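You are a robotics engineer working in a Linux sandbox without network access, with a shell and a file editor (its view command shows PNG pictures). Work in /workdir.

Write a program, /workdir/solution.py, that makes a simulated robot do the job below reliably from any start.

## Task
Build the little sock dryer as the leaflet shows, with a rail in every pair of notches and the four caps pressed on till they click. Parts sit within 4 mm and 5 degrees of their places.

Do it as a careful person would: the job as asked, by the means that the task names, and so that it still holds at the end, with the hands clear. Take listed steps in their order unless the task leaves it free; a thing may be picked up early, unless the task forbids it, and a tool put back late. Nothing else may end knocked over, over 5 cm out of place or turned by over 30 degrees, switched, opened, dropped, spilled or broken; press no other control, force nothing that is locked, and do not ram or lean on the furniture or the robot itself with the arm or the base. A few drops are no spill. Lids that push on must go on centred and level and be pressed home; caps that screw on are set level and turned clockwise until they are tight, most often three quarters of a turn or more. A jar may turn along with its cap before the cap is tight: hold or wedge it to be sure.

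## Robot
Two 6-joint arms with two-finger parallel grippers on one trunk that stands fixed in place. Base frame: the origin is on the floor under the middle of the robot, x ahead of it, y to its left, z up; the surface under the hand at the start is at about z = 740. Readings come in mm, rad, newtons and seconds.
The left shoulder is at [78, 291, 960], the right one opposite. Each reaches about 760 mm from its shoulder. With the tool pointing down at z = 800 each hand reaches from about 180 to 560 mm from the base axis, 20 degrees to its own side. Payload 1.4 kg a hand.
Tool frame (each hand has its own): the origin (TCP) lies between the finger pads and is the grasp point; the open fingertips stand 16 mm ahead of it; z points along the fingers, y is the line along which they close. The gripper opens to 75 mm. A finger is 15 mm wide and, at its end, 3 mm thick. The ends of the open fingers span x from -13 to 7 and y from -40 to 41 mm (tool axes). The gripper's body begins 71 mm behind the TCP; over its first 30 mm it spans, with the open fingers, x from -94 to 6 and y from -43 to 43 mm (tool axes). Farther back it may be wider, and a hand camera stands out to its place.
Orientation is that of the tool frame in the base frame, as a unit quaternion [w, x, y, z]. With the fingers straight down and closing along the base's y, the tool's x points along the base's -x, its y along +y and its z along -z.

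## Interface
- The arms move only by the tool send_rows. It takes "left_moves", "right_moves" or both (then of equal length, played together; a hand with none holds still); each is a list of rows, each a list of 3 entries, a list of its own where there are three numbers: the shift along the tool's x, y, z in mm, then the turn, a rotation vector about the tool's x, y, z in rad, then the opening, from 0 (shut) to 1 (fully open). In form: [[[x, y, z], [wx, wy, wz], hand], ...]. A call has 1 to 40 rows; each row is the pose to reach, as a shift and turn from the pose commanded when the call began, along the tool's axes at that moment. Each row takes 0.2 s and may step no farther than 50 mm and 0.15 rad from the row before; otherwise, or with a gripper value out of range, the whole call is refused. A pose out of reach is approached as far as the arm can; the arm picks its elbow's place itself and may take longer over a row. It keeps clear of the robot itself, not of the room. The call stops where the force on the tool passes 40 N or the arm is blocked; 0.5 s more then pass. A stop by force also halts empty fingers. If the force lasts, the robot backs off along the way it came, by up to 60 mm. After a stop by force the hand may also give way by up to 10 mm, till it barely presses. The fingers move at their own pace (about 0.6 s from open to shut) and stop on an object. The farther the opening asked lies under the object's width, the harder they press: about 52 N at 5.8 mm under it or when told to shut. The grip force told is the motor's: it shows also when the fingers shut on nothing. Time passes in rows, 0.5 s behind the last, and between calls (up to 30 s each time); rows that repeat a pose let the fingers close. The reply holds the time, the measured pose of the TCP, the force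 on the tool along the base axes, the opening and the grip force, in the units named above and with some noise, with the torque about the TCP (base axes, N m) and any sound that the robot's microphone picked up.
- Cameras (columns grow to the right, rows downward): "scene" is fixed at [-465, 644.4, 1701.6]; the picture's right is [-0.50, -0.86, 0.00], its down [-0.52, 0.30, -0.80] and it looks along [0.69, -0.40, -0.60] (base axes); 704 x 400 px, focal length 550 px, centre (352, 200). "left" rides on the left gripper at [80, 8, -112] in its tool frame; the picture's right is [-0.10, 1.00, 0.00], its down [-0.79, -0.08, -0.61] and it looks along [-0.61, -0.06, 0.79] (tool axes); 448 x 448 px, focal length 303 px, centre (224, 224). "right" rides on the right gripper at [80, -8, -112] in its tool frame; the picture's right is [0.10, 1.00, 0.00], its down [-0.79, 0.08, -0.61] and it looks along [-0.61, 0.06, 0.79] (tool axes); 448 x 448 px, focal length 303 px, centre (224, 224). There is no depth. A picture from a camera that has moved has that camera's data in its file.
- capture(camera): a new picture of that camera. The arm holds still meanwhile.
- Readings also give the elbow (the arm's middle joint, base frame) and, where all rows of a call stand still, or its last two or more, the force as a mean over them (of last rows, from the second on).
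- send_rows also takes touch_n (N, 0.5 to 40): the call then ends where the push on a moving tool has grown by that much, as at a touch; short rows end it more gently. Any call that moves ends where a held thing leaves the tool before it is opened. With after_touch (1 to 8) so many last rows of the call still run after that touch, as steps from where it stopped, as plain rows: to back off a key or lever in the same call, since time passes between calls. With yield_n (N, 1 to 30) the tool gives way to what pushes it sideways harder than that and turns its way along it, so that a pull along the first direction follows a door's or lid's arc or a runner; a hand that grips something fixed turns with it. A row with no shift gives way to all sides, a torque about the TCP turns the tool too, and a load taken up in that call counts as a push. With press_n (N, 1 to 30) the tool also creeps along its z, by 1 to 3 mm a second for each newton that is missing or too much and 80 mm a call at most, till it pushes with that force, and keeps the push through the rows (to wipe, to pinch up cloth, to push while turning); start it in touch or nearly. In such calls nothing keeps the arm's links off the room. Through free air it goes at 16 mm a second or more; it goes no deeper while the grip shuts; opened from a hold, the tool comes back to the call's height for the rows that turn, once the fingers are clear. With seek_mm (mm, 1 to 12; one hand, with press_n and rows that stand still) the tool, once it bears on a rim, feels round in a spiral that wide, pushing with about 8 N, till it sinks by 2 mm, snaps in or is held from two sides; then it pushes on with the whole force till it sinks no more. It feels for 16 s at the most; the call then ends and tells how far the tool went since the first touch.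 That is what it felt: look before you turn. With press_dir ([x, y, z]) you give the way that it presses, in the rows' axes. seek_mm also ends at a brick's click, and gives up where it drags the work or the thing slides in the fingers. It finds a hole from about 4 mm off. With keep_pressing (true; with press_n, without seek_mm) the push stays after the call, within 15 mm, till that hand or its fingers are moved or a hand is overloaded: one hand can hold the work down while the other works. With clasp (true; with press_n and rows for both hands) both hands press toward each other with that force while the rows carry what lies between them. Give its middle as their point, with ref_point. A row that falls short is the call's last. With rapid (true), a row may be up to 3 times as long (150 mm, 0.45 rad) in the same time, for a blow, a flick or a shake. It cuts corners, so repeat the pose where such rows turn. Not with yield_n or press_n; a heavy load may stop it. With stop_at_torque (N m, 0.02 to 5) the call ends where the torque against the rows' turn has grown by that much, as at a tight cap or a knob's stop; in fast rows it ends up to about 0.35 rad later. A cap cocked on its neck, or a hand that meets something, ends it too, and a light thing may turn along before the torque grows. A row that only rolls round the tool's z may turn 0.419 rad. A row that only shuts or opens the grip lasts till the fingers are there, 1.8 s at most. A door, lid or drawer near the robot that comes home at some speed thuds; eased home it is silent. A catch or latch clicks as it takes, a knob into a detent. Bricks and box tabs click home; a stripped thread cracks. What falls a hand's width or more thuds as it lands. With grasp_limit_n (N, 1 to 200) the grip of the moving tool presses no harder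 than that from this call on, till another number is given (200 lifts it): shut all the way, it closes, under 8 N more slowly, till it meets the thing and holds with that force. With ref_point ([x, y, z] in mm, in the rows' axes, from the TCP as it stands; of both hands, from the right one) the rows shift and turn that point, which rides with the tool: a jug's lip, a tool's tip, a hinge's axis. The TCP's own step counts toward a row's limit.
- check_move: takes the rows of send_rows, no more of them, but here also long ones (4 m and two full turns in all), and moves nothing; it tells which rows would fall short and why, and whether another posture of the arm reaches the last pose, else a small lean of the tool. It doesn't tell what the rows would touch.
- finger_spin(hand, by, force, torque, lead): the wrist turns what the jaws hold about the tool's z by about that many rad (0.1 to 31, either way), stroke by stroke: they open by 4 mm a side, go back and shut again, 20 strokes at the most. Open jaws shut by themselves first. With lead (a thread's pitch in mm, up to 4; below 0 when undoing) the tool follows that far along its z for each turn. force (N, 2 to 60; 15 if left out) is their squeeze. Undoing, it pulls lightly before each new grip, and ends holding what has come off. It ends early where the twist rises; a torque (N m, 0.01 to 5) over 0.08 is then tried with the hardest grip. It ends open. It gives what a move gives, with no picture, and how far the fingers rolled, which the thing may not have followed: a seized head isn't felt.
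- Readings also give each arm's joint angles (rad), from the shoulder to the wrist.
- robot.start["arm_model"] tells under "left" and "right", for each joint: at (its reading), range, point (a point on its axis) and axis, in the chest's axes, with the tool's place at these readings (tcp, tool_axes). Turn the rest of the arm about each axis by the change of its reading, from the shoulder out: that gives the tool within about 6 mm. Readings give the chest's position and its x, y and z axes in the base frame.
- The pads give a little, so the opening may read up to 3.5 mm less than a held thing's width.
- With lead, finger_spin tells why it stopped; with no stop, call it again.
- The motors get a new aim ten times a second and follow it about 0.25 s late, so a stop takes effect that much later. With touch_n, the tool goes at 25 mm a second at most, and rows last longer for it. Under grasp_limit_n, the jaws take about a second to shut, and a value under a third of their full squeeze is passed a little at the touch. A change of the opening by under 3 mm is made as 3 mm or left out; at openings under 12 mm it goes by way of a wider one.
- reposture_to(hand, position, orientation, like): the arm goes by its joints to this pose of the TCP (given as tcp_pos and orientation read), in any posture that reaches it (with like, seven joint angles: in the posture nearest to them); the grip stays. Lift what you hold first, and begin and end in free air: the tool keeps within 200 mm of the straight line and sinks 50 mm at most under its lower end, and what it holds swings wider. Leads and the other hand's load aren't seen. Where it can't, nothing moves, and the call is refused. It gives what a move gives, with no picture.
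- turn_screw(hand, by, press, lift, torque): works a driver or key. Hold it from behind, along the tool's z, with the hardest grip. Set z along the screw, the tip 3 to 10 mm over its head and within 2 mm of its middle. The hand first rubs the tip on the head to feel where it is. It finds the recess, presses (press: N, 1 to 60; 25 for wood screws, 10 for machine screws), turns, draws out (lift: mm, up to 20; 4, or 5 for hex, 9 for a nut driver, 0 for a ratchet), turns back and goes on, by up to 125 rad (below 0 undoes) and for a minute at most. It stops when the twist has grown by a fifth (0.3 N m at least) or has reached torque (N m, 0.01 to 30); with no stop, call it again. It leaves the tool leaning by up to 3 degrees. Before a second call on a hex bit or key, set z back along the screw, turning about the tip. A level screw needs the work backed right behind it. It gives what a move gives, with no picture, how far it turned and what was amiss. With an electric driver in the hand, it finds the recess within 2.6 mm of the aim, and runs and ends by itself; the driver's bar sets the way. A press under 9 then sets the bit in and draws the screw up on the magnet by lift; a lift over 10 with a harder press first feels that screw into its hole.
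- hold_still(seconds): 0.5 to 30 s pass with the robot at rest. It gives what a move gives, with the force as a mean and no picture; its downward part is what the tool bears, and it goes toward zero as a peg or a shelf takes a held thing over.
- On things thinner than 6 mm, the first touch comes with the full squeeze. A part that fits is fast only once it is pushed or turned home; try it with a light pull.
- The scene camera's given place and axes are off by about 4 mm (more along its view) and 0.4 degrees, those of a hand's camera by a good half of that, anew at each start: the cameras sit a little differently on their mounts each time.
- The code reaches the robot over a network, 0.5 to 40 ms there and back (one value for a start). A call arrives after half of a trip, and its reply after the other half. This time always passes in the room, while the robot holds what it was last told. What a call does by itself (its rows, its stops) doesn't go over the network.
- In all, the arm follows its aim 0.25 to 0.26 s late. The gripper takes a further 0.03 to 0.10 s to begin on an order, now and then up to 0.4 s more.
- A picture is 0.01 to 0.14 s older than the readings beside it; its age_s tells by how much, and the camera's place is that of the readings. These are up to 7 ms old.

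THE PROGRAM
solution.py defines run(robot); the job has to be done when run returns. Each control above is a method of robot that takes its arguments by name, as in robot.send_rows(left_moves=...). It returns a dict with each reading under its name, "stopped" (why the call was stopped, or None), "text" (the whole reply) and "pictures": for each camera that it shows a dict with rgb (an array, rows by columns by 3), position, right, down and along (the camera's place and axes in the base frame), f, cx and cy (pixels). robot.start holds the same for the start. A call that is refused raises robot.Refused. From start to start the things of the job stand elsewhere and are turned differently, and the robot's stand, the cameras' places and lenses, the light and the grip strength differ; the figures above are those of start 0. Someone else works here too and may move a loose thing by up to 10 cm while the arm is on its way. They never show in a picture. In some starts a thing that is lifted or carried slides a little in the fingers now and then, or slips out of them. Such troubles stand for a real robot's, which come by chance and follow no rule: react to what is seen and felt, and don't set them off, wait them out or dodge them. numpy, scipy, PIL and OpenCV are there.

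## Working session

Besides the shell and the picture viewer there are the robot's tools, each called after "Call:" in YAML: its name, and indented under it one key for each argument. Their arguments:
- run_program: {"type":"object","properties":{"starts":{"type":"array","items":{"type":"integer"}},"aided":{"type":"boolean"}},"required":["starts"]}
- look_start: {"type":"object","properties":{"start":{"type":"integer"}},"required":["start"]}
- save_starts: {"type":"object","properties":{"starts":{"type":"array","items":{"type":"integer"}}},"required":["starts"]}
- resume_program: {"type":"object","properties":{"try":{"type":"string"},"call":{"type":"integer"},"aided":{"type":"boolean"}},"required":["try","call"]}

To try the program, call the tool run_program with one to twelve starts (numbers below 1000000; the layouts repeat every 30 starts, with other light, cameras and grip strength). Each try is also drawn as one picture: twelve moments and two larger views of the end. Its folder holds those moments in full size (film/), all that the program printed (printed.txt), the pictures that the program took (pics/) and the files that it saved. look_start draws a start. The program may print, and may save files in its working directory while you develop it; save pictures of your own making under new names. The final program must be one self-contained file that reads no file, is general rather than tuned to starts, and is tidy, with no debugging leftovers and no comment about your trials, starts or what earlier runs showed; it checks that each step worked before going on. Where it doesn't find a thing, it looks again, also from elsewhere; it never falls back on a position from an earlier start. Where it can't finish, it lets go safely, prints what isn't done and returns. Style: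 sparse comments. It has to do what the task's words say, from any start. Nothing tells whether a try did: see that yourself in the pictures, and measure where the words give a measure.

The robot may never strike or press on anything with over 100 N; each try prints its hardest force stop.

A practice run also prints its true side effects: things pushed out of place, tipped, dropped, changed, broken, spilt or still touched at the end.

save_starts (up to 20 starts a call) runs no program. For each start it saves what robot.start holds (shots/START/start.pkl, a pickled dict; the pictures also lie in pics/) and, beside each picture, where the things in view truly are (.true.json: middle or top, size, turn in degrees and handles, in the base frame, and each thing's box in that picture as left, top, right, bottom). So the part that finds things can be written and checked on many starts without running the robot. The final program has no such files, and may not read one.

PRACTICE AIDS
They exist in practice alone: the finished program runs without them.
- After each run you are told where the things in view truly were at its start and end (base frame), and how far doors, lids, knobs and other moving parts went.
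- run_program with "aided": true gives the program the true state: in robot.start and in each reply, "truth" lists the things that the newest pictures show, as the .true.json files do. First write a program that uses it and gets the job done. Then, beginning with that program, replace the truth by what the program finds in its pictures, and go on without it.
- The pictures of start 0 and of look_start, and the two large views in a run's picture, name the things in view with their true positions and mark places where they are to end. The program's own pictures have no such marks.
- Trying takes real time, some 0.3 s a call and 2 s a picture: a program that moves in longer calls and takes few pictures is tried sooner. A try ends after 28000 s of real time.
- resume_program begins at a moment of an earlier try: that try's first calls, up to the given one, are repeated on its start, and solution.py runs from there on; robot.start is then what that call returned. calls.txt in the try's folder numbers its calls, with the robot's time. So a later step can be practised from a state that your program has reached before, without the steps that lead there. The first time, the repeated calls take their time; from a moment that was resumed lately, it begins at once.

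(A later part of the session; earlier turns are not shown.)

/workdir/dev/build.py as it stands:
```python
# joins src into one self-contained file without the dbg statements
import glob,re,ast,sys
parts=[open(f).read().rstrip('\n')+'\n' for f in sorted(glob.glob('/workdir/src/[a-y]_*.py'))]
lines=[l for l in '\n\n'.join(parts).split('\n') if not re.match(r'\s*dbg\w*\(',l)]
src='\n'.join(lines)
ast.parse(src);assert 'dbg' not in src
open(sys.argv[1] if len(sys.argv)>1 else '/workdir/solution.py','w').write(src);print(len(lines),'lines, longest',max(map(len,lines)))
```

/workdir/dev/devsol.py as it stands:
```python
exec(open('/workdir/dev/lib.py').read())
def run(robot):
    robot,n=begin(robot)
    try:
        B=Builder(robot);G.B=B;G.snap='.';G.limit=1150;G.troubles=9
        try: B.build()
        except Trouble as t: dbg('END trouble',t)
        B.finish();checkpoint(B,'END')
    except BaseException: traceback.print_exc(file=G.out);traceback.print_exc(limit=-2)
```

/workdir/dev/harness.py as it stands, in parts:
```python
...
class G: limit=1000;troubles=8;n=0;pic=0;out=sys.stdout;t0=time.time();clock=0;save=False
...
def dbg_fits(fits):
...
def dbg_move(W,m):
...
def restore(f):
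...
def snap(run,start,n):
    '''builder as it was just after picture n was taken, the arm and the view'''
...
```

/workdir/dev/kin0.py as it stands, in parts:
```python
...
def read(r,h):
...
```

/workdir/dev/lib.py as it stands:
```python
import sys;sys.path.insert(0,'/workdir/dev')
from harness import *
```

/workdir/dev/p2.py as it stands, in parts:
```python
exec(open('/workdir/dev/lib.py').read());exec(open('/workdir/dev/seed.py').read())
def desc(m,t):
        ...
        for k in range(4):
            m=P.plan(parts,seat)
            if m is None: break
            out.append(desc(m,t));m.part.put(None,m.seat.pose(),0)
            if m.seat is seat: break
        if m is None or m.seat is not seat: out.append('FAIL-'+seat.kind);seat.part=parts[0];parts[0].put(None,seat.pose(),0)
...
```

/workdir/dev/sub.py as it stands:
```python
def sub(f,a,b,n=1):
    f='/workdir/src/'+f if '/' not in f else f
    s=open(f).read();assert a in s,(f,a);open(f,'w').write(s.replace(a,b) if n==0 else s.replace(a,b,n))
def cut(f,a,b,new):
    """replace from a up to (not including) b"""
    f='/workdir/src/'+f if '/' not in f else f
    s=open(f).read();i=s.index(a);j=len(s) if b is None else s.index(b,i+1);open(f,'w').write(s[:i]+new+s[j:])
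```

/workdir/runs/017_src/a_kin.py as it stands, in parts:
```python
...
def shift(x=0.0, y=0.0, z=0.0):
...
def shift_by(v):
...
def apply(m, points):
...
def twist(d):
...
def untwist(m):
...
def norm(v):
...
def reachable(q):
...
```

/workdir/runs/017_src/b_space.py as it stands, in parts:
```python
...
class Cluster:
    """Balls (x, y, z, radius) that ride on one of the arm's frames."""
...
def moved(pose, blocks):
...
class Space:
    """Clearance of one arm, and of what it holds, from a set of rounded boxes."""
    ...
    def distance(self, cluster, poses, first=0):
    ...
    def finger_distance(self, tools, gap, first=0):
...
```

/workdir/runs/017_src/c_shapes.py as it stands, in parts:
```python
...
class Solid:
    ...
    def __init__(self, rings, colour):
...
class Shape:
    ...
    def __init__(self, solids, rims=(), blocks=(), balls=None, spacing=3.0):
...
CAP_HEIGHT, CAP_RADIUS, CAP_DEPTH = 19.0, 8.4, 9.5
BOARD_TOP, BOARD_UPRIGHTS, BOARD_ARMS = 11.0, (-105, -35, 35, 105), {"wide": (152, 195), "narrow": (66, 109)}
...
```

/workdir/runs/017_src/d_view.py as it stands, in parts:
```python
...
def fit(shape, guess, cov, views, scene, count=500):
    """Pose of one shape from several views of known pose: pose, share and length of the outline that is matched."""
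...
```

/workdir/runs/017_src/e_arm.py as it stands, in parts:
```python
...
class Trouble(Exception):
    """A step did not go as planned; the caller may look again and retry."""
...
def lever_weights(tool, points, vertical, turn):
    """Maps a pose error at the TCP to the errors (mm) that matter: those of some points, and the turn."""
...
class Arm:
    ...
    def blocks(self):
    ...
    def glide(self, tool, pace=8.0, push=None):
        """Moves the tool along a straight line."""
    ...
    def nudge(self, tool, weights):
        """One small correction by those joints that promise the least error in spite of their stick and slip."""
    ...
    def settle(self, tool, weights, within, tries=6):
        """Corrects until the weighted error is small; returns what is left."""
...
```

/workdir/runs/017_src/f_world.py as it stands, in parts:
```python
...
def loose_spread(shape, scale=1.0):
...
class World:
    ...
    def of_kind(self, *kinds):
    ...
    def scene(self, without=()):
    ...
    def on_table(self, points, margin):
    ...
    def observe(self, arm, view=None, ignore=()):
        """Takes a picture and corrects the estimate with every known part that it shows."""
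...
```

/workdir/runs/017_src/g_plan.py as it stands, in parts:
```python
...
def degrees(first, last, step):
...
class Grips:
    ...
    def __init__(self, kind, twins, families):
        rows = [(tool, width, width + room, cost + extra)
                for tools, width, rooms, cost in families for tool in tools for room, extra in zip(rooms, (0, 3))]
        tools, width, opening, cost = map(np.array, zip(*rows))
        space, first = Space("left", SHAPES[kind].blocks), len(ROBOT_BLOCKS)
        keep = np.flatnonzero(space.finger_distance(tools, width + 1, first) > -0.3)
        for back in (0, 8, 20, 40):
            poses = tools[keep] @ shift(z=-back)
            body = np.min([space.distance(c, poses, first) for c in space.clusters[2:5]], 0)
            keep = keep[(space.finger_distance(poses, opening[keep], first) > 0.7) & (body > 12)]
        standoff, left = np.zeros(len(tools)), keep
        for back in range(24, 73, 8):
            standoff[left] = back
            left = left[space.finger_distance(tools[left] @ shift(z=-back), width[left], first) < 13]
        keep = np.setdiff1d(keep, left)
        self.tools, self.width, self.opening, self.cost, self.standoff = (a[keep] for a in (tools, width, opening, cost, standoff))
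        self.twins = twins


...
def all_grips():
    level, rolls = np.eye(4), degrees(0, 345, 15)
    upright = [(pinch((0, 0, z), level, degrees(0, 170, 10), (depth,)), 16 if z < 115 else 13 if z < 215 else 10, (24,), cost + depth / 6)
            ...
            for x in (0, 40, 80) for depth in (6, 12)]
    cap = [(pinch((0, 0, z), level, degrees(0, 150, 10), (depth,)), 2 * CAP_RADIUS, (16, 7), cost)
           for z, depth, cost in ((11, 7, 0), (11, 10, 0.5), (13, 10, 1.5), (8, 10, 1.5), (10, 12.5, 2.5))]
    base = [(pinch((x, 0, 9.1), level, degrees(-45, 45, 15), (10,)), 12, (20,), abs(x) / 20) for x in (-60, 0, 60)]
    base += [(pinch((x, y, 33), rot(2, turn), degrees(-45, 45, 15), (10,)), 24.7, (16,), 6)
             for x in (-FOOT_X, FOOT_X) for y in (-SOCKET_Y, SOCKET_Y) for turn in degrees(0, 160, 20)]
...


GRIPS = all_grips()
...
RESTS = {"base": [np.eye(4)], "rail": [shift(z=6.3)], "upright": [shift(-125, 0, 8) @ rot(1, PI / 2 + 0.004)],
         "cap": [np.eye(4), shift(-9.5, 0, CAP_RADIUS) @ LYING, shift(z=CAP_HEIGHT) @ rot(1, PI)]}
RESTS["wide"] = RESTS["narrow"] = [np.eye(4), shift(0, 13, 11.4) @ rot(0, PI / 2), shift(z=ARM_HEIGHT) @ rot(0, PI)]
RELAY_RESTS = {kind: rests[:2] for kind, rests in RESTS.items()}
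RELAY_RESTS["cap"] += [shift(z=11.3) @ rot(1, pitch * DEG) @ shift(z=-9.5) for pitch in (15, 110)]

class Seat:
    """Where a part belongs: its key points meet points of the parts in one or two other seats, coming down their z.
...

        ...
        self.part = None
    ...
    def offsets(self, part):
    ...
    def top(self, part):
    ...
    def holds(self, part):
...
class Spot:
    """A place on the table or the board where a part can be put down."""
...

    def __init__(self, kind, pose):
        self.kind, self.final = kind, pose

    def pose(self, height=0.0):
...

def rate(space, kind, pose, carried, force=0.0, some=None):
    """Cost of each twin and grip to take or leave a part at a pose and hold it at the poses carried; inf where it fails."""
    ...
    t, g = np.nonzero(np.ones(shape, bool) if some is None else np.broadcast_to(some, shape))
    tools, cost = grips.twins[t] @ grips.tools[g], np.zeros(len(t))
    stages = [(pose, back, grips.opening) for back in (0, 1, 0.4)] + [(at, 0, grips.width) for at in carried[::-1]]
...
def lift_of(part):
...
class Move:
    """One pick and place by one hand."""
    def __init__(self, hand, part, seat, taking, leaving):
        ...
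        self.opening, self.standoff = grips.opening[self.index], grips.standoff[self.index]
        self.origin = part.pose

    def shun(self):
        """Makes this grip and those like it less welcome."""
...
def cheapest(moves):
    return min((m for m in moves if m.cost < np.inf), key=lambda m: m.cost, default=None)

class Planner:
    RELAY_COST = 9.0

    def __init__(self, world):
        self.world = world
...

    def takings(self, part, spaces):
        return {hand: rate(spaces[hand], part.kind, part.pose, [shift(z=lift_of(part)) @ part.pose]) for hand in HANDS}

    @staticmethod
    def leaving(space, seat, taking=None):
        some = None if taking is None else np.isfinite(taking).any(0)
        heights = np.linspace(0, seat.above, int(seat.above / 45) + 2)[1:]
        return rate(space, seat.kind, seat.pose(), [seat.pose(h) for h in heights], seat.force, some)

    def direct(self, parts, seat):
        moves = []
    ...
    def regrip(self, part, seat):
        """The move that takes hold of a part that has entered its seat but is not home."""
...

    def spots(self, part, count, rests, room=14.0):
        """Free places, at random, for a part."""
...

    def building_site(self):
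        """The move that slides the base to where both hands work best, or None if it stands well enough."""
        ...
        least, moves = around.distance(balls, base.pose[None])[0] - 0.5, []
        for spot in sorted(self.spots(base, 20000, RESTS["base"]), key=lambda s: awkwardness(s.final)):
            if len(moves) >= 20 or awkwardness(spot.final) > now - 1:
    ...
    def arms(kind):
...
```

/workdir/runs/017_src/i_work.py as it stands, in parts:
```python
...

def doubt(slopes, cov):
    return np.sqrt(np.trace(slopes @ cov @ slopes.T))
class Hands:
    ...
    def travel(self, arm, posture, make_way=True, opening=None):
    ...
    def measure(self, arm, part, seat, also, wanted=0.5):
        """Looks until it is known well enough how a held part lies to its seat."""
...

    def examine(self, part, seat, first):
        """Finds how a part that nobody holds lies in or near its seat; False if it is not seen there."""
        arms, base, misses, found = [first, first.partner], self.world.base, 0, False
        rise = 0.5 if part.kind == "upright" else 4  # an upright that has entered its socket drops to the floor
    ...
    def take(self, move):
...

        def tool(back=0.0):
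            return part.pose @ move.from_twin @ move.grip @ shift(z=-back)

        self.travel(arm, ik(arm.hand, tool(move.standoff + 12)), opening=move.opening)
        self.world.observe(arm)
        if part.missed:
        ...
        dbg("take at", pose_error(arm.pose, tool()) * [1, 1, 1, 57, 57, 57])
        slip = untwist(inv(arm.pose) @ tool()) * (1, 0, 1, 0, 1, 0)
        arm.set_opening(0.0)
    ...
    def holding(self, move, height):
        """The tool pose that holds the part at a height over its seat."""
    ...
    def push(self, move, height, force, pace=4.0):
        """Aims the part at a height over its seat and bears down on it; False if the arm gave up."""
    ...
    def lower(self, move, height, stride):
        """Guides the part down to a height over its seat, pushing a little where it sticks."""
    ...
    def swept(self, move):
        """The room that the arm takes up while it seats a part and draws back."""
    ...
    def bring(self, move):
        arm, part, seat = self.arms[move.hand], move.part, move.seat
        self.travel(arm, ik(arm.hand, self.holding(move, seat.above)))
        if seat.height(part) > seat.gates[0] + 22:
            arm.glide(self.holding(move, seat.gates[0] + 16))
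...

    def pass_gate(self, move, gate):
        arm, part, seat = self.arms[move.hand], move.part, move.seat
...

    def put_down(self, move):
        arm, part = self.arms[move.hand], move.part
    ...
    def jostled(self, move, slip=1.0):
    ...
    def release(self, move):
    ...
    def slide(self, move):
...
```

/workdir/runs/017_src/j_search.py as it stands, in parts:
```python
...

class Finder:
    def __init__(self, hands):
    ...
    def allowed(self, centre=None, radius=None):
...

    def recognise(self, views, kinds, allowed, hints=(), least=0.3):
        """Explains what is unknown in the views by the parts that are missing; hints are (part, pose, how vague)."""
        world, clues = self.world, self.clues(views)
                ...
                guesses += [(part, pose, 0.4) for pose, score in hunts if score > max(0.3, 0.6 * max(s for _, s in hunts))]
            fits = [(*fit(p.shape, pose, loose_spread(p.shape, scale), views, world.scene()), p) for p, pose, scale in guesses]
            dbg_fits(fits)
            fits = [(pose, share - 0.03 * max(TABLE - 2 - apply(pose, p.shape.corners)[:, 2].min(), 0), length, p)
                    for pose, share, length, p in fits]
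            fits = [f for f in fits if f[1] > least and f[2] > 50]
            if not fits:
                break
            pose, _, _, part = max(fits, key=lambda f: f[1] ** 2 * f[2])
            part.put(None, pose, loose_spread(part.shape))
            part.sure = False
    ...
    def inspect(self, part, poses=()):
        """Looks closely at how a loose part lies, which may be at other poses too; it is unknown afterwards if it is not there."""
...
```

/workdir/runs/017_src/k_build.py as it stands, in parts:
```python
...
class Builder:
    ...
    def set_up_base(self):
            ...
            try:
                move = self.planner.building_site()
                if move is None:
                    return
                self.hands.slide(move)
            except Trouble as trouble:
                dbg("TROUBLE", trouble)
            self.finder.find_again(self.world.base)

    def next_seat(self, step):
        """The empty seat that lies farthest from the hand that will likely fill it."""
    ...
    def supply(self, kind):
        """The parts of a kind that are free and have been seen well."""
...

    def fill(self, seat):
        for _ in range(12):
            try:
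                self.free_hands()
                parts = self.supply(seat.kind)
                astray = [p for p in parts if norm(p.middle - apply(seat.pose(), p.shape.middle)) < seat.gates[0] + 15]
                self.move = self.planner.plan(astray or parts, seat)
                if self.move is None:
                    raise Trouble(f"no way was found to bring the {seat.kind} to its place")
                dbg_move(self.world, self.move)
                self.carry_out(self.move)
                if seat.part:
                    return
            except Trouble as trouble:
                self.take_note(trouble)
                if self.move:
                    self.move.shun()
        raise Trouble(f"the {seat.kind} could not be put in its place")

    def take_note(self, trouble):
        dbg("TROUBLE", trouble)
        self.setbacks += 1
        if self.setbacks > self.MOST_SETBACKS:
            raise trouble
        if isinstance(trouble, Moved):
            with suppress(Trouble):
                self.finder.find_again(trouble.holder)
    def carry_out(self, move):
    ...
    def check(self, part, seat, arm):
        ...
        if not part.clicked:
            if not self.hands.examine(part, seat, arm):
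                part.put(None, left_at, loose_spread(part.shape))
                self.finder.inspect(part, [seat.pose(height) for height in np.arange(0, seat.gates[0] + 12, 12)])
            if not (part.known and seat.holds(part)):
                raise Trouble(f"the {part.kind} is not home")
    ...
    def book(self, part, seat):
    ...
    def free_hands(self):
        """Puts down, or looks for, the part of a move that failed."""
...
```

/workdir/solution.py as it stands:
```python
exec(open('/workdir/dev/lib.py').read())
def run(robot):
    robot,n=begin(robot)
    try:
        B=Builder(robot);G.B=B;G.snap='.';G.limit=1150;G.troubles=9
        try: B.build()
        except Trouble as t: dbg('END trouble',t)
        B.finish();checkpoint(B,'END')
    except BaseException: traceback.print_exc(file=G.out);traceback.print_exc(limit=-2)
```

View /workdir/v/m.png

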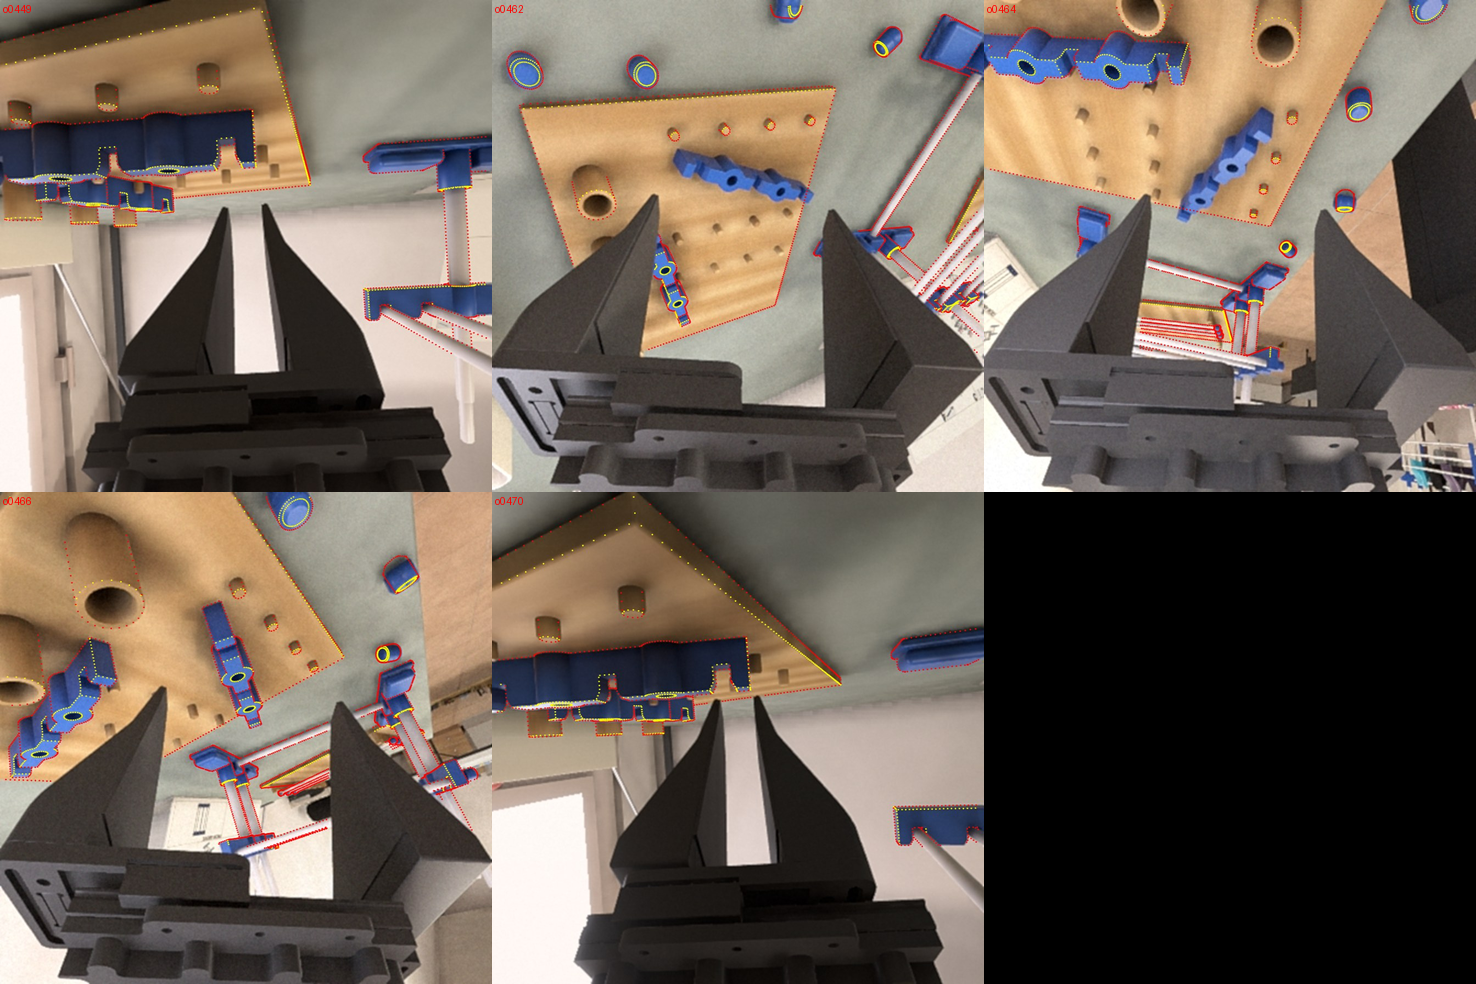

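```bash
cd /workdir; cat > /tmp/e.py <<'E'
exec(open('/workdir/dev/sub.py').read())
f='g_plan.py'
sub(f,'''        self.twins = twins
''','''        self.twins, self.space = twins, space

    def fitting(self, nudge):
        """The grips whose open fingers still go round the part when they are off by a nudge."""
        apart = [self.space.finger_distance(self.tools @ nudge @ shift(z=-back), self.opening, len(ROBOT_BLOCKS)) for back in (0, 8, 20)]
        return np.min(apart, 0) > 0.7
''')
sub(f,'''degrees(0, 150, 10), (depth,)), 2 * CAP_RADIUS, (16, 7), cost)
           for z, depth, cost in ((11, 7, 0), (11, 10, 0.5), (13, 10, 1.5), (8, 10, 1.5), (10, 12.5, 2.5))]''',
'''degrees(0, 180, 10), (depth,)), 2 * CAP_RADIUS, (16, 7), cost)
           for z, depth, cost in ((11, 7, 0), (11, 10, 0.5), (13, 10, 1.5), (8, 10, 1.5), (10, 12.5, 2.5), (15, 12.5, 8), (4, 12.5, 8))]''')
sub(f,'(10,)), 24.7, (16,), 6)','(10,)), 25.7, (16,), 6)')
cut(f,'RELAY_RESTS = {kind','class Seat:','''# how a part may be let go, and how it then comes to rest
RELEASES = {kind: [(rest, rest) for rest in rests] for kind, rests in RESTS.items()}
RELEASES["cap"] += [(shift(z=height) @ rot(1, pitch * DEG) @ shift(z=-9.5), RESTS["cap"][int(pitch > 45)])
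                    for pitch, height in ((15, 11.3), (65, 11.6), (115, 11.6))]


''')
sub(f,'''    def __init__(self, kind, pose):
        self.kind, self.final = kind, pose
''','''    def __init__(self, kind, pose, rest):
        self.kind, self.final, self.rest = kind, pose, rest
''')
sub(f,'force=0.0, some=None):','force=0.0, some=None, nudge=np.eye(4)):')
sub(f,'grips.twins[t] @ grips.tools[g], np','grips.twins[t] @ grips.tools[g] @ nudge, np')
sub(f,'self.origin = part.pose','self.origin, self.nudge = part.pose, np.eye(4)')
sub(f,'''    RELAY_COST = 9.0

''','')
cut(f,'    def takings(self','    @staticmethod','''    @staticmethod
    def takings(part, spaces, nudge=np.eye(4)):
        some, lifted = GRIPS[part.kind].fitting(nudge), shift(z=lift_of(part)) @ part.pose
        costs = {hand: rate(spaces[hand], part.kind, part.pose, [lifted], 0, some, nudge) for hand in HANDS}
        return {hand: cost for hand, cost in costs.items() if np.isfinite(cost).any()}

''')
cut(f,'    def spots(self','    def building_site','''    def spots(self, part, count, releases, room=14.0):
        """Free places, at random, for a part."""
        world, shape = self.world, part.shape
        places = shift(*RNG.uniform((200, -450), (620, 500), (count, 2)).T, TABLE) @ rot(2, RNG.uniform(-PI, PI, count))
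        pairs = places[:, None] @ RNG.choice(releases, count)
        pairs = pairs[world.on_table(apply(pairs[:, 0], shape.balls[:, :3]), 18).all(1)]
        on_board = apply(inv(world.board.pose) @ pairs[:, 0], shape.balls[:, :3])
        raised = (np.abs(on_board[..., :2] - (0, 95)) < (145, 110)).all((1, 2))
        pairs = shift(z=BOARD_TOP * raised)[:, None] @ pairs
        others = world.blocks([part, world.board], table=False) + moved(world.board.pose, world.board.shape.blocks[1:])
        plate = moved(world.board.pose, world.board.shape.blocks[:1])
        apart = [Space("left", blocks, horizon=room + 1).distance(Cluster(6, shape.balls), pairs[:, 0]) > room for blocks in (others, plate)]
        return [Spot(part.kind, *pair) for pair in pairs[apart[0] & (apart[1] | raised)]]

    def relay(self, part, seat, tries, surcharge, nudge=np.eye(4)):
        """The first of two moves that bring a part to its seat by way of the table."""
        spaces, moves = self.spaces(part), []
        takings = self.takings(part, spaces, nudge)
        if not takings:
            return None
        leavings = {hand: self.leaving(spaces[hand], seat) for hand in HANDS}
        for spot in self.spots(part, 30 * tries, RELEASES[part.kind])[:tries]:
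            first = cheapest(Move(hand, part, spot, t, self.leaving(spaces[hand], spot, t)) for hand, t in takings.items())
            if first:
                resting = Spot(part.kind, spot.rest, spot.rest)
                then = cheapest(Move(hand, part, seat, self.leaving(spaces[hand], resting, t), t) for hand, t in leavings.items())
                first.cost += surcharge + (then.cost if then else 200 + 20 * (1 - spot.rest[2, 2]))
                first.nudge = nudge
                moves.append(first)
        return cheapest(moves)

    def way_out(self, move):
        """A move that puts down the part of a move that failed, with the grip as it is."""
        part, grips = move.part, GRIPS[move.part.kind]
        space, only = self.spaces(part)[move.hand], np.arange(len(grips.tools)) == move.index
        held, standing = np.where(only, 0, np.inf)[None], [(np.eye(4), np.eye(4))] * (part.kind == "upright")
        for releases, room in ((RELEASES[part.kind], 14), (RELEASES[part.kind] + standing, 7)):
            spots = self.spots(part, 6000, releases, room)[:200] + [Spot(part.kind, move.origin, move.origin)] * (part.kind == "rail")
            if out := cheapest(Move(move.hand, part, spot, held, self.leaving(space, spot, held)) for spot in spots):
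                out.seat.final = out.seat.final @ out.to_twin @ inv(move.to_twin)
                out.to_twin = move.to_twin
                return out
        return None

    def plan(self, parts, seat, relays):
        """The next move toward filling a seat, for which so many parts have been put down on the way already."""
        if seat.entered(parts[0]):
            return self.regrip(parts[0], seat)
        best, surcharge = self.direct(parts, seat), 9 + 12 * relays
        parts = sorted(parts, key=lambda p: p.shunned.sum())
        for tries, some, enough in ((80, parts[:2], 7), (120, parts[:2], 25), (200, parts, 200)):
            if best is None or best.cost > surcharge + enough:
                best = cheapest([best] + [self.relay(part, seat, tries, surcharge) for part in some])
        for scale in np.linspace(0.3, 1, 80):  # where no proper grip has room, a skewed one pulls the part into line
            if best is None:
                skew = twist(scale * RNG.uniform(-1, 1, 6) * (7, 5, 0, 28 * DEG, 0, 28 * DEG))
                best = cheapest(self.relay(part, seat, 80, surcharge, shift(z=10 - 2 * scale) @ skew @ shift(z=-10)) for part in parts)
        return best

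''')
sub(f,'if m.cost < np.inf), key','if m and m.cost < np.inf), key')
sub(f,'20000, RESTS["base"])','20000, RELEASES["base"])')

f='i_work.py'
sub(f,'''        def tool(back=0.0):
            return part.pose @ move.from_twin @ move.grip @ shift(z=-back)

        self.travel(arm, ik(arm.hand, tool(move.standoff + 12)), opening=move.opening)
''','''        def tool(back=0.0):
            return part.pose @ move.from_twin @ move.grip @ move.nudge @ shift(z=-back)

        self.travel(arm, first_reachable(arm.hand, tool(move.standoff + np.array([12, 6, 0]))), opening=move.opening)
''')
sub(f,'slip = untwist(inv(arm.pose) @ tool()) *','slip = untwist(inv(arm.pose) @ tool() @ inv(move.nudge)) *')
sub(f,'''def doubt(slopes, cov):''','''def first_reachable(hand, tools):
    postures = ik(hand, tools, 0.02)
    return postures[np.argmax(reachable(postures))]


def doubt(slopes, cov):''')
sub(f,'''        self.travel(arm, ik(arm.hand, self.holding(move, seat.above)))
''','''        self.travel(arm, first_reachable(arm.hand, self.holding(move, seat.above - np.array([0, 6, 12]))))
''') if 0 else None
sub(f,'arms, base, misses, found = [first, first.partner],','arms, base, misses, found = [placer.partner, placer],')
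sub(f,'def examine(self, part, seat, first):','def examine(self, part, seat, placer):')
cut(f,'    def pass_gate(','    def put_down(','''    def pass_gate(self, move, gate, attempts):
        """Lines the part up over a gate and takes it through; if that fails, it ends a little above the gate."""
        arm, part, seat = self.arms[move.hand], move.part, move.seat
        depth = 20 if part.kind == "upright" else 7.5
        for attempt in range(attempts):
            if not gate + 3 < seat.height(part) < gate + 24:
                arm.glide(self.holding(move, gate + 9), 6.0)
            self.measure(arm, part, seat, self.swept(move))
            hover = shift(*RNG.normal(size=2) * 0.4 * max(attempt - 1, 0)) @ self.holding(move, gate + 5)
            arm.glide(hover, 4.0)
            left = arm.settle(hover, lever_weights(hover, apply(part.pose, seat.keys), 0.3, 35), 0.8, 8)
            dbg("settle %.2f" % left, seat.misfit(part))
            entered = left < 4 and self.lower(move, gate - depth, 12) and norm(seat.offsets(part)[:, :2]).max() < 5
            if entered or part.clicked:
                return
            dbg("STUCK", gate)
            arm.glide(shift(z=gate + 13 - seat.height(part)) @ arm.pose)
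            self.jostled(move, 1.5 + attempt)
        raise Trouble(f"the {part.kind} does not go in")

    def insert(self, move):
        """Brings a part as far home as it goes, and lets go of it; one that jams on its posts then slides down by itself."""
        part, seat = move.part, move.seat
        if seat.top(part) > seat.gates[0] - 3:
            self.pass_gate(move, seat.gates[0], 4)
        with suppress(Trouble):
            for gate in seat.gates[1:]:
                if seat.top(part) > gate - 3:
                    self.pass_gate(move, gate, 1)
            if part.kind == "cap":
                self.press(move)
            else:
                self.lower(move, -0.5, 16)
        self.jostled(move)
        self.release(move)

    def press(self, move):
        """Presses ever harder till the cap clicks. The soft wrist gives so much that the robot may call the arm blocked."""
        stops = 0
        for force in (8, 11, 14, 17, 20, 24, 28):
            if not move.part.clicked and stops < 3:
                stops += not self.push(move, min(move.seat.height(move.part), 2) - 1, force)

''')

f='k_build.py'
sub(f,'''            try:
                move = self.planner.building_site()
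                if move is None:
                    return
                self.hands.slide(move)
            except Trouble as trouble:
                dbg("TROUBLE", trouble)
''','''            move = self.planner.building_site()
            if move is None:
                return
            dbg_move(self.world, move)
            with suppress(Trouble):
                self.hands.slide(move)
''')
cut(f,'    def fill(','    def take_note(','''    def fill(self, seat):
        relays = 0
        for _ in range(12):
            try:
                self.free_hands()
                parts = self.supply(seat.kind)
                astray = [p for p in parts if norm(p.middle - apply(seat.pose(), p.shape.middle)) < seat.gates[0] + 15]
                if astray and seat.holds(astray[0]):
                    return self.book(astray[0], seat)
                self.move = self.planner.plan(astray or parts, seat, relays)
                if self.move is None:
                    for part in astray or parts:
                        part.sure = False
                    raise Trouble(f"no way was found to bring the {seat.kind} to its place")
                dbg_move(self.world, self.move)
                self.carry_out(self.move)
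                if seat.part:
                    return
                relays += 1
            except Trouble as trouble:
                self.take_note(trouble)
                if self.move:
                    self.move.shun()
        raise Trouble(f"the {seat.kind} could not be put in its place")

''')
sub(f,'''            if not self.hands.examine(part, seat, arm):
                part.put(None, left_at, loose_spread(part.shape))
                self.finder.inspect(part, [seat.pose(height) for height in np.arange(0, seat.gates[0] + 12, 12)])
''','''            seen = self.hands.examine(part, seat, arm)
            if not seen or (part.kind != "cap" and not seat.holds(part)):
                part.put(None, part.pose if seen else left_at, loose_spread(part.shape))
                self.finder.inspect(part, [seat.pose(height) for height in np.arange(0, seat.gates[0] + 12, 12)])
''')

f='j_search.py'
sub(f,'''            fits = [(*fit(p.shape, pose, loose_spread(p.shape, scale), views, world.scene()), p) for p, pose, scale in guesses]
            dbg_fits(fits)
            fits = [(pose, share - 0.03 * max(TABLE - 2 - apply(pose, p.shape.corners)[:, 2].min(), 0), length, p)
                    for pose, share, length, p in fits]
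            fits = [f for f in fits if f[1] > least and f[2] > 50]
            if not fits:
                break
            pose, _, _, part = max(fits, key=lambda f: f[1] ** 2 * f[2])
''','''            best = self.best_fit(guesses, views, least)
            if best is None:
                break
            part, pose = best
            if part.kind in REVERSALS:
                other_way = pose @ shift_by(part.shape.middle) @ REVERSALS[part.kind] @ shift_by(-part.shape.middle)
                part, pose = self.best_fit([(part, pose, 0.3), (part, other_way, 0.4)], views, least) or best
''')
sub(f,'''    def recognise(self''','''    def best_fit(self, guesses, views, least):
        """The part and pose that explain the views best, of guesses (part, pose, how vague); None if none does."""
        fits = [(*fit(p.shape, pose, loose_spread(p.shape, scale), views, self.world.scene()), p) for p, pose, scale in guesses]
        dbg_fits(fits)
        scored = []
        for pose, share, length, part in fits:
            share -= 0.03 * max(TABLE - 2 - apply(pose, part.shape.corners)[:, 2].min(), 0)
            if share > least and length > 50:
                scored.append((share ** 2 * length, part, pose))
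        return max(scored, key=lambda s: s[0])[1:] if scored else None

    def recognise(self''')
sub(f,'''that are missing; hints are (part, pose, how vague)."""''','''that are missing; hints are guesses to try as well."""''')
sub(f,'''class Finder:''','''# half turns that change a part's outline only a little
REVERSALS = {"wide": rot(0, PI), "narrow": rot(0, PI), "upright": rot(0, PI)}


class Finder:''')
E
python3 /tmp/e.py; sed -n 50,78p src/c_shapes.py; grep -n "def fit" -A32 src/d_view.py; grep -n "def align" -A32 src/d_view.py
```

```text
class Shape:
    """Solids to see and to hide things, with points along their edges; blocks and balls to collide."""

    def __init__(self, solids, rims=(), blocks=(), balls=None, spacing=3.0):
        self.solids, self.blocks, self.balls = solids, list(blocks), balls
        self.corners = np.vstack([s.corners for s in solids])
        self.starts = np.cumsum([0] + [len(s.corners) for s in solids[:-1]])
        self.middle = (self.corners.min(0) + self.corners.max(0)) / 2
        self.size = norm(self.corners - self.middle).max()
        if not spacing:
            return
        edges = [s.edges for s in solids]
        for radius, z, centre, up in rims:
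            v = ring(radius, z, centre)
            edges.append(np.stack([v, np.roll(v, -1, 0), 0 * v + (0, 0, up), 0 * v + (0, 0, up)]))
        owner = np.concatenate([np.full(e.shape[1], k) for k, e in enumerate(edges)])
        a, b, normal_a, normal_b = np.concatenate(edges, 1)
        counts = np.ceil(norm(b - a) / spacing - 1e-6).astype(int)
        edge = np.repeat(np.arange(len(a)), counts)
        points = a[edge] + np.concatenate([(np.arange(n) + 0.5) / max(n, 1) for n in counts])[:, None] * (b - a)[edge]
        keep = np.ones(len(edge), bool)
        for k, s in enumerate(solids):
            keep &= ((points @ s.normals.T - s.offsets).max(1) > 0.05) | (owner[edge] == k) | (owner[edge] >= len(solids))
        edge = edge[keep]
        self.points, self.steps = points[keep], (b - a)[edge] / counts[edge, None]
        self.normal_a, self.normal_b = normal_a[edge], normal_b[edge]
        self.colour = np.array([s.colour for s in solids] + [BLUE] * len(rims))[owner[edge]]
        self.crease = ((self.normal_a * self.normal_b).sum(1) < 0.5) | (owner[edge] >= len(solids))

208:def fit(shape, guess, cov, views, scene, count=500):
209-    """Pose of one shape from several views of known pose: pose, share and length of the outline that is matched."""
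210-    pose = align(shape, guess, cov, views, scene, count)
211-    prior = np.linalg.inv(cov + 1e-10 * np.eye(6))
212-    for step, reach in enumerate((4, 3, 3, 2, 2, 2)):
213-        if step in (0, 3):
214-            outlines = [v.outlines([(pose, shape)], scene + [(pose, shape)], 150)[0] for v in views]
215-            outlines = [o for o in outlines if o.length > 15]
216-            if not outlines:
217-                return pose, 0.0, 0.0
218-        info, pull = map(sum, zip(*[o.evidence(inv(o.view.pose) @ pose, reach) for o in outlines]))
219-        pose = pose @ twist(np.linalg.solve(info + prior, pull + prior @ untwist(inv(pose) @ guess)))
220-    matched = sum(o.match * o.length for o in outlines)
221-    return pose, matched / sum(o.length for o in outlines), matched
187:def align(shape, pose, cov, views, scene, count=500):
188-    """Coarse search for the world pose at which the silhouette has most contrast in the views."""
189-    guess, prior = pose, np.linalg.inv(cov + 1e-10 * np.eye(6))
190-    for level in range(7):
191-        if level in (0, 2, 4):
192-            outlines = [v.outlines([(pose, shape)], scene + [(pose, shape)], 120)[0] for v in views]
193-            outlines = [o for o in outlines if o.length > 15]
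194-        if not outlines:
195-            break
196-        spreads = [o.spread(inv(o.view.pose) @ pose, cov) for o in outlines]
197-        if max(spreads) < 0.7:
198-            break
199-        poses = pose @ twist(draw(cov, count) * np.linspace(0, 1.4, count)[:, None] ** 0.3)
200-        blurs = [min((0.8, 1.5, 2.5, 4, 6), key=lambda b: abs(b - s / 3.5)) for s in spreads]
201-        scores = sum(o.contrast(inv(o.view.pose) @ poses, cov, b) for o, b in zip(outlines, blurs))
202-        moves = untwist(inv(guess) @ poses)
203-        pose = poses[np.argmax(scores - 0.008 * max(scores.max(), 0) * np.minimum(((moves @ prior) * moves).sum(1), 25))]
204-        cov = cov * 0.22
205-    return pose
206-
207-
208-def fit(shape, guess, cov, views, scene, count=500):
209-    """Pose of one shape from several views of known pose: pose, share and length of the outline that is matched."""
210-    pose = align(shape, guess, cov, views, scene, count)
211-    prior = np.linalg.inv(cov + 1e-10 * np.eye(6))
212-    for step, reach in enumerate((4, 3, 3, 2, 2, 2)):
213-        if step in (0, 3):
214-            outlines = [v.outlines([(pose, shape)], scene + [(pose, shape)], 150)[0] for v in views]
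215-            outlines = [o for o in outlines if o.length > 15]
216-            if not outlines:
217-                return pose, 0.0, 0.0
218-        info, pull = map(sum, zip(*[o.evidence(inv(o.view.pose) @ pose, reach) for o in outlines]))
219-        pose = pose @ twist(np.linalg.solve(info + prior, pull + prior @ untwist(inv(pose) @ guess)))
```

```bash
cd /workdir; cat > /tmp/f.py <<'E'
exec(open('/workdir/dev/lib.py').read())
views=[]
for n in (260,262,264):
    B,arm,v=snap(17,8,n);G.out=open('/dev/null','w');v=B.world.observe(arm,v);views.append(v)
G.out=sys.stdout
W=B.world;p=W.of_kind('wide')[0];p.blocking=False;m=p.middle
B.finder.recognise(views,[],B.finder.allowed(m,60),[(p,p.pose,.5),(p,p.pose,2)],.5)
seat=B.next_seat(B.steps[1]);p.shunned=np.zeros(1);p0=p.pose
for k in range(6):
    p.put(None,shift(*RNG.normal(size=2)*5*(k>0))@shift_by(m)@rot(2,RNG.normal()*.08*(k>0))@shift_by(-m)@p0,0)
    t=time.time();mv=B.planner.plan([p],seat,0)
    if mv: dbg_move(W,mv);print('nudge',untwist(mv.nudge)*[1,1,1,57,57,57],'%.0fs'%(time.time()-t))
    else: print('none')
E
python3 /tmp/f.py 2>&1 | sed 's/  */ /g' &
cat > /tmp/g.py <<'E'
exec(open('/workdir/dev/lib.py').read())
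for s,ck in((3,620),(10,788)):
    B=restore(f'/workdir/runs/017_start{s}/ck{ck:04d}.pkl');W=B.world;P=B.planner;relays=0
    for p in W.parts: p.shunned=np.zeros(1)
    while not all(x.part for x in B.steps[4]):
        seat=B.next_seat(B.steps[4]);free=[p for p in W.of_kind('cap') if p.seat is None];t=time.time();m=P.plan(free,seat,relays)
        if m is None: print('none');break
        dbg_move(W,m);print('nudge',untwist(m.nudge)*[1,1,1,57,57,57],'%.0fs'%(time.time()-t),flush=True)
        if m.seat is seat: B.book(m.part,seat);relays=0
        else: m.part.put(None,m.seat.rest,0);relays+=1
E
python3 /tmp/g.py 2>&1 | sed 's/  */ /g'; wait
```

```text
[264] guess wide 0.22/369 [ 631.6 -343.7 752.9] [ 0. 1. -0.] yaw -86
[264] guess wide 0.73/1239 [ 635.1 -349.3 753.8] [-0. 1. -0.] yaw -80
[264] guess wide 0.59/976 [ 634.8 -349.8 753.5] [0.1 0.2 1. ] yaw 101
[264] guess wide 0.74/1250 [ 635. -349.3 753.8] [-0. 1. -0.] yaw -80
[264] guess wide 0.43/680 [ 633. -349.7 755.6] [ 0. -0.2 -1. ] yaw 100
[264] guess wide 0.73/1241 [ 635.1 -349.3 753.8] [-0. 1. -0.] yaw -80
[264] guess wide 0.97/1625 [ 635.1 -349.4 753.9] [-0. -1. 0.] yaw -80
[264] MOVE right wi0 RELAY cost 36.9 w 10 tilt 31>30 at [104.2 8.3 21.6] to [485.7 161. 751.4]
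nudge [0. 0. 0. 0. 0. 0.] 2s
[264] MOVE right wi0 RELAY cost 38.3 w 26 tilt 27>26 at [77.5 8.8 21.2] to [488.3 96.3 751.4]
nudge [0. 0. 0. 0. 0. 0.] 2s
[264] MOVE right wi0 RELAY cost 37.2 w 10 tilt 27>26 at [104.2 8.8 21.2] to [534.2 70. 751.4]
nudge [0. 0. 0. 0. 0. 0.] 3s
[264] MOVE right wi0 RELAY cost 39.5 w 26 tilt 31>30 at [77.5 8.3 21.6] to [507.5 120.6 751.4]
nudge [0. 0. 0. 0. 0. 0.] 1s
[264] MOVE right wi0 RELAY cost 38.8 w 10 tilt 35>34 at [104.2 7.7 22.2] to [537.8 125.6 751.4]
nudge [0. 0. 0. 0. 0. 0.] 1s
[264] MOVE right wi0 RELAY cost 36.9 w 10 tilt 23>22 at [104.2 9.3 21. ] to [534. 96.6 751.4]
nudge [0. 0. 0. 0. 0. 0.] 2s
[620] MOVE right ca1 RELAY cost 30.8 w 17 tilt 27>15 at [-12.2 -3.3 11.9] to [ 520.1 -124.4 758.6]
nudge [ 3. 3.7 -0.8 12.3 0. -9.6] 15s
[620] MOVE right ca1 cost 12.6 w 17 tilt 0>90 at [ 7.1 -7.1 10.5] to [263.6 176.1 989.7]
nudge [0. 0. 0. 0. 0. 0.] 1s
[788] MOVE right ca0 cost 12.0 w 17 tilt 45>60 at [ 5. 8.6 13.8] to [616.7 -6.6 989.5]
nudge [0. 0. 0. 0. 0. 0.] 2s
[788] MOVE right ca1 cost 13.4 w 17 tilt 50>50 at [ 6.6 6.6 17.5] to [606.6 -63.9 989.5]
nudge [0. 0. 0. 0. 0. 0.] 1s
[788] MOVE left ca3 cost 6.0 w 17 tilt 30>30 at [ 1.9 -6.9 18.4] to [359.8 36.6 989.4]
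nudge [0. 0. 0. 0. 0. 0.] 1s
[788] MOVE right ca2 RELAY cost 19.6 w 17 tilt 20>5 at [-9.9 0. 5.2] to [ 347.2 -306.7 755.6]
nudge [0. 0. 0. 0. 0. 0.] 6s
[788] MOVE right ca2 cost 8.1 w 17 tilt 30>60 at [-5. 8.6 13.8] to [350.3 -20.6 989.5]
nudge [0. 0. 0. 0. 0. 0.] 1s
```

```bash
cd /workdir; python3 - <<'E'
exec(open('/workdir/dev/sub.py').read())
sub('dev/p2.py','P.plan(parts,seat)','P.plan(parts,seat,k)')
sub('dev/p2.py',"out.append(desc(m,t));m.part.put(None,m.seat.pose(),0)\n            if m.seat","out.append(desc(m,t))if m.cost>14 or m.seat is not seat else 0;m.part.put(None,getattr(m.seat,'rest',m.seat.pose()),0)\n            if m.seat")
E
(python3 dev/p2.py 0 2 4 6 8 10 12 14 16 18 20 22 24 26 28 > /tmp/pa.txt 2>&1 &  python3 dev/p2.py 31 3 5 7 9 11 13 15 17 19 21 23 25 27 29 > /tmp/pb.txt 2>&1; wait) ; cat /tmp/pa.txt /tmp/pb.txt | sed 's/  */ /g; s/(w[0-9]*,/(/g' | cut -c1-250
```

```text
0 30s bL~25(15>15) bL~19(0>0) base [426. 155.] -14 | cR~30(40>28) cR16(0>90)
2 19s bL~11(15>15) base [468. 63.] -63 | nR~25(46>46) cR19(10>100)
4 29s bL~10(0>0) bL~7(0>0) base [368. 135.] -31 | cR24(33>60) cL~27(30>35) cL~35(50>29)
6 27s bL~14(0>0) base [413. 79.] 102 | nR14(52>52) cR18(10>80) cR~21(10>35)
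8 31s bL~2(0>0) base [390. 40.] -44 | wR~36(30>30) cL~32(40>25) cL20(18>80) cR~23(30>35)
10 23s bL~16(0>0) base [482. 15.] 157 | nR~25(45>45) cR14(20>70) cR~20(40>25)
12 22s bL~9(15>15) base [438. 90.] 148 | cL~21(20>45)
14 34s bL~1(0>0) base [367. 34.] -35 | cR14(25>70) cR~22(30>35) cR~21(30>35) cR~246(30>37) cR~35(20>15)
16 30s bL~9(0>0) base [341. 53.] -79 | wR14(25>65) cR~19(20>20) cR~22(10>15)
18 26s bL~8(0>0) base [387. 136.] 142 | cL~27(50>40)
20 27s bL~4(0>0) base [387. 84.] -37 | nR~29(26>26) cR~22(30>5) cL~27(30>30)
22 15s bL~10(15>15) base [438. 73.] -25 |
24 33s bL~8(0>0) base [391. 116.] 156 | cR~21(10>10) cR~21(30>35)
26 39s bL~9(0>0) base [395. 141.] 144 | cR~21(20>5) cR~26(30>35) cL~28(30>35) cL15(18>80)
28 30s bL~7(0>0) base [366. 139.] -39 | cR27(15>90) cL~30(30>35) cR~32(30>30)
31 19s bL~2(15>15) base [378. 39.] -51 | cR15(33>60) cR~22(20>5)
3 78s bL~8(0>0) base [362. 132.] -19 | cR~25(33>45) cL~50(33>27) cL25(40>50) cR~44(30>37) cR18(18>80)
5 19s bL~20(0>0) base [491. 10.] -19 | wR~26(36>36) nR~31(36>36) nR19(52>52) cR~23(20>5)
7 36s bL~5(0>0) base [384. 101.] -46 | cR~21(20>45) cL~26(50>15)
9 60s bL~11(0>0) bL~9(0>0) base [399. 122.] 154 | wR~26(26>26) cR~25(30>35) cR~22(30>35) cL~20(10>15) cR~24(30>35)
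11 34s bL~10(0>0) base [412. 132.] 147 | cL~22(30>35) cR~21(30>35)
13 38s bL~8(0>0) base [397. 131.] -36 | wR~28(32>32) cR~27(30>35) cR16(10>100) cR~24(30>35)
15 20s bR~3(0>0) base [424. -2.] -56 | cR~23(30>35)
17 41s bL~14(0>0) base [394. 186.] -38 | nR~249(30>30) nR~44(6>6) cR17(20>70) cR~26(20>5) cL~30(30>35) cR16(0>90)
19 33s bL~15(15>15) base [427. 117.] 164 | wR~34(39>39) cR~23(30>35) cR~22(40>25)
21 24s bL~13(15>15) base [436. 141.] 136 | cR~30(30>35) cR19(10>100)
23 23s bL~8(15>15) base [437. 90.] -52 | cR~30(40>25) cR16(20>70)
25 35s bL~2(0>0) base [387. 31.] 144 | nR~31(26>26) cR17(15>90) cR~23(30>35) cR~23(20>20)
27 21s bL~2(15>15) base [384. 42.] -50 | cR~21(10>15) cR~21(20>5)
29 41s bL~8(0>0) base [394. 120.] -28 | cR17(25>70) cR~26(30>35)
```

```bash
cd /workdir; python3 dev/lint.py 2>&1 | tail -5; python3 dev/build.py /tmp/sol.py && python3 -c "
import time;t=time.time();exec(open('/tmp/sol.py').read());print(time.time()-t)"; diff solution.py dev/devsol.py && timeout 300 python3 dev/fake.py 0; tail -3 /tmp/start0/log.txt; cp -r src runs/018_src; df -h /workdir | tail -1
```

```text
unused scene in close_views
unused world in inspect
unused others in find_again
attrs? {'capture', 'Refused', 'reduceat', 'misfit'}
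unused set()
2504 lines, longest 148
3.159245491027832
Not in place: 4 x upright
Not in place: 2 x wide arm
Not in place: 8 x rail
Not in place: 2 x narrow arm
Not in place: 4 x cap
[60] anchor [0. 0. 0. 0. 0. 0. 0. 0.]
[60] END trouble the base, the board or the tray was not found
[60] CHECKPOINT END clock 0 real 7 cpu 10
/dev/vda        252G  9.7G   72G  12% /
```

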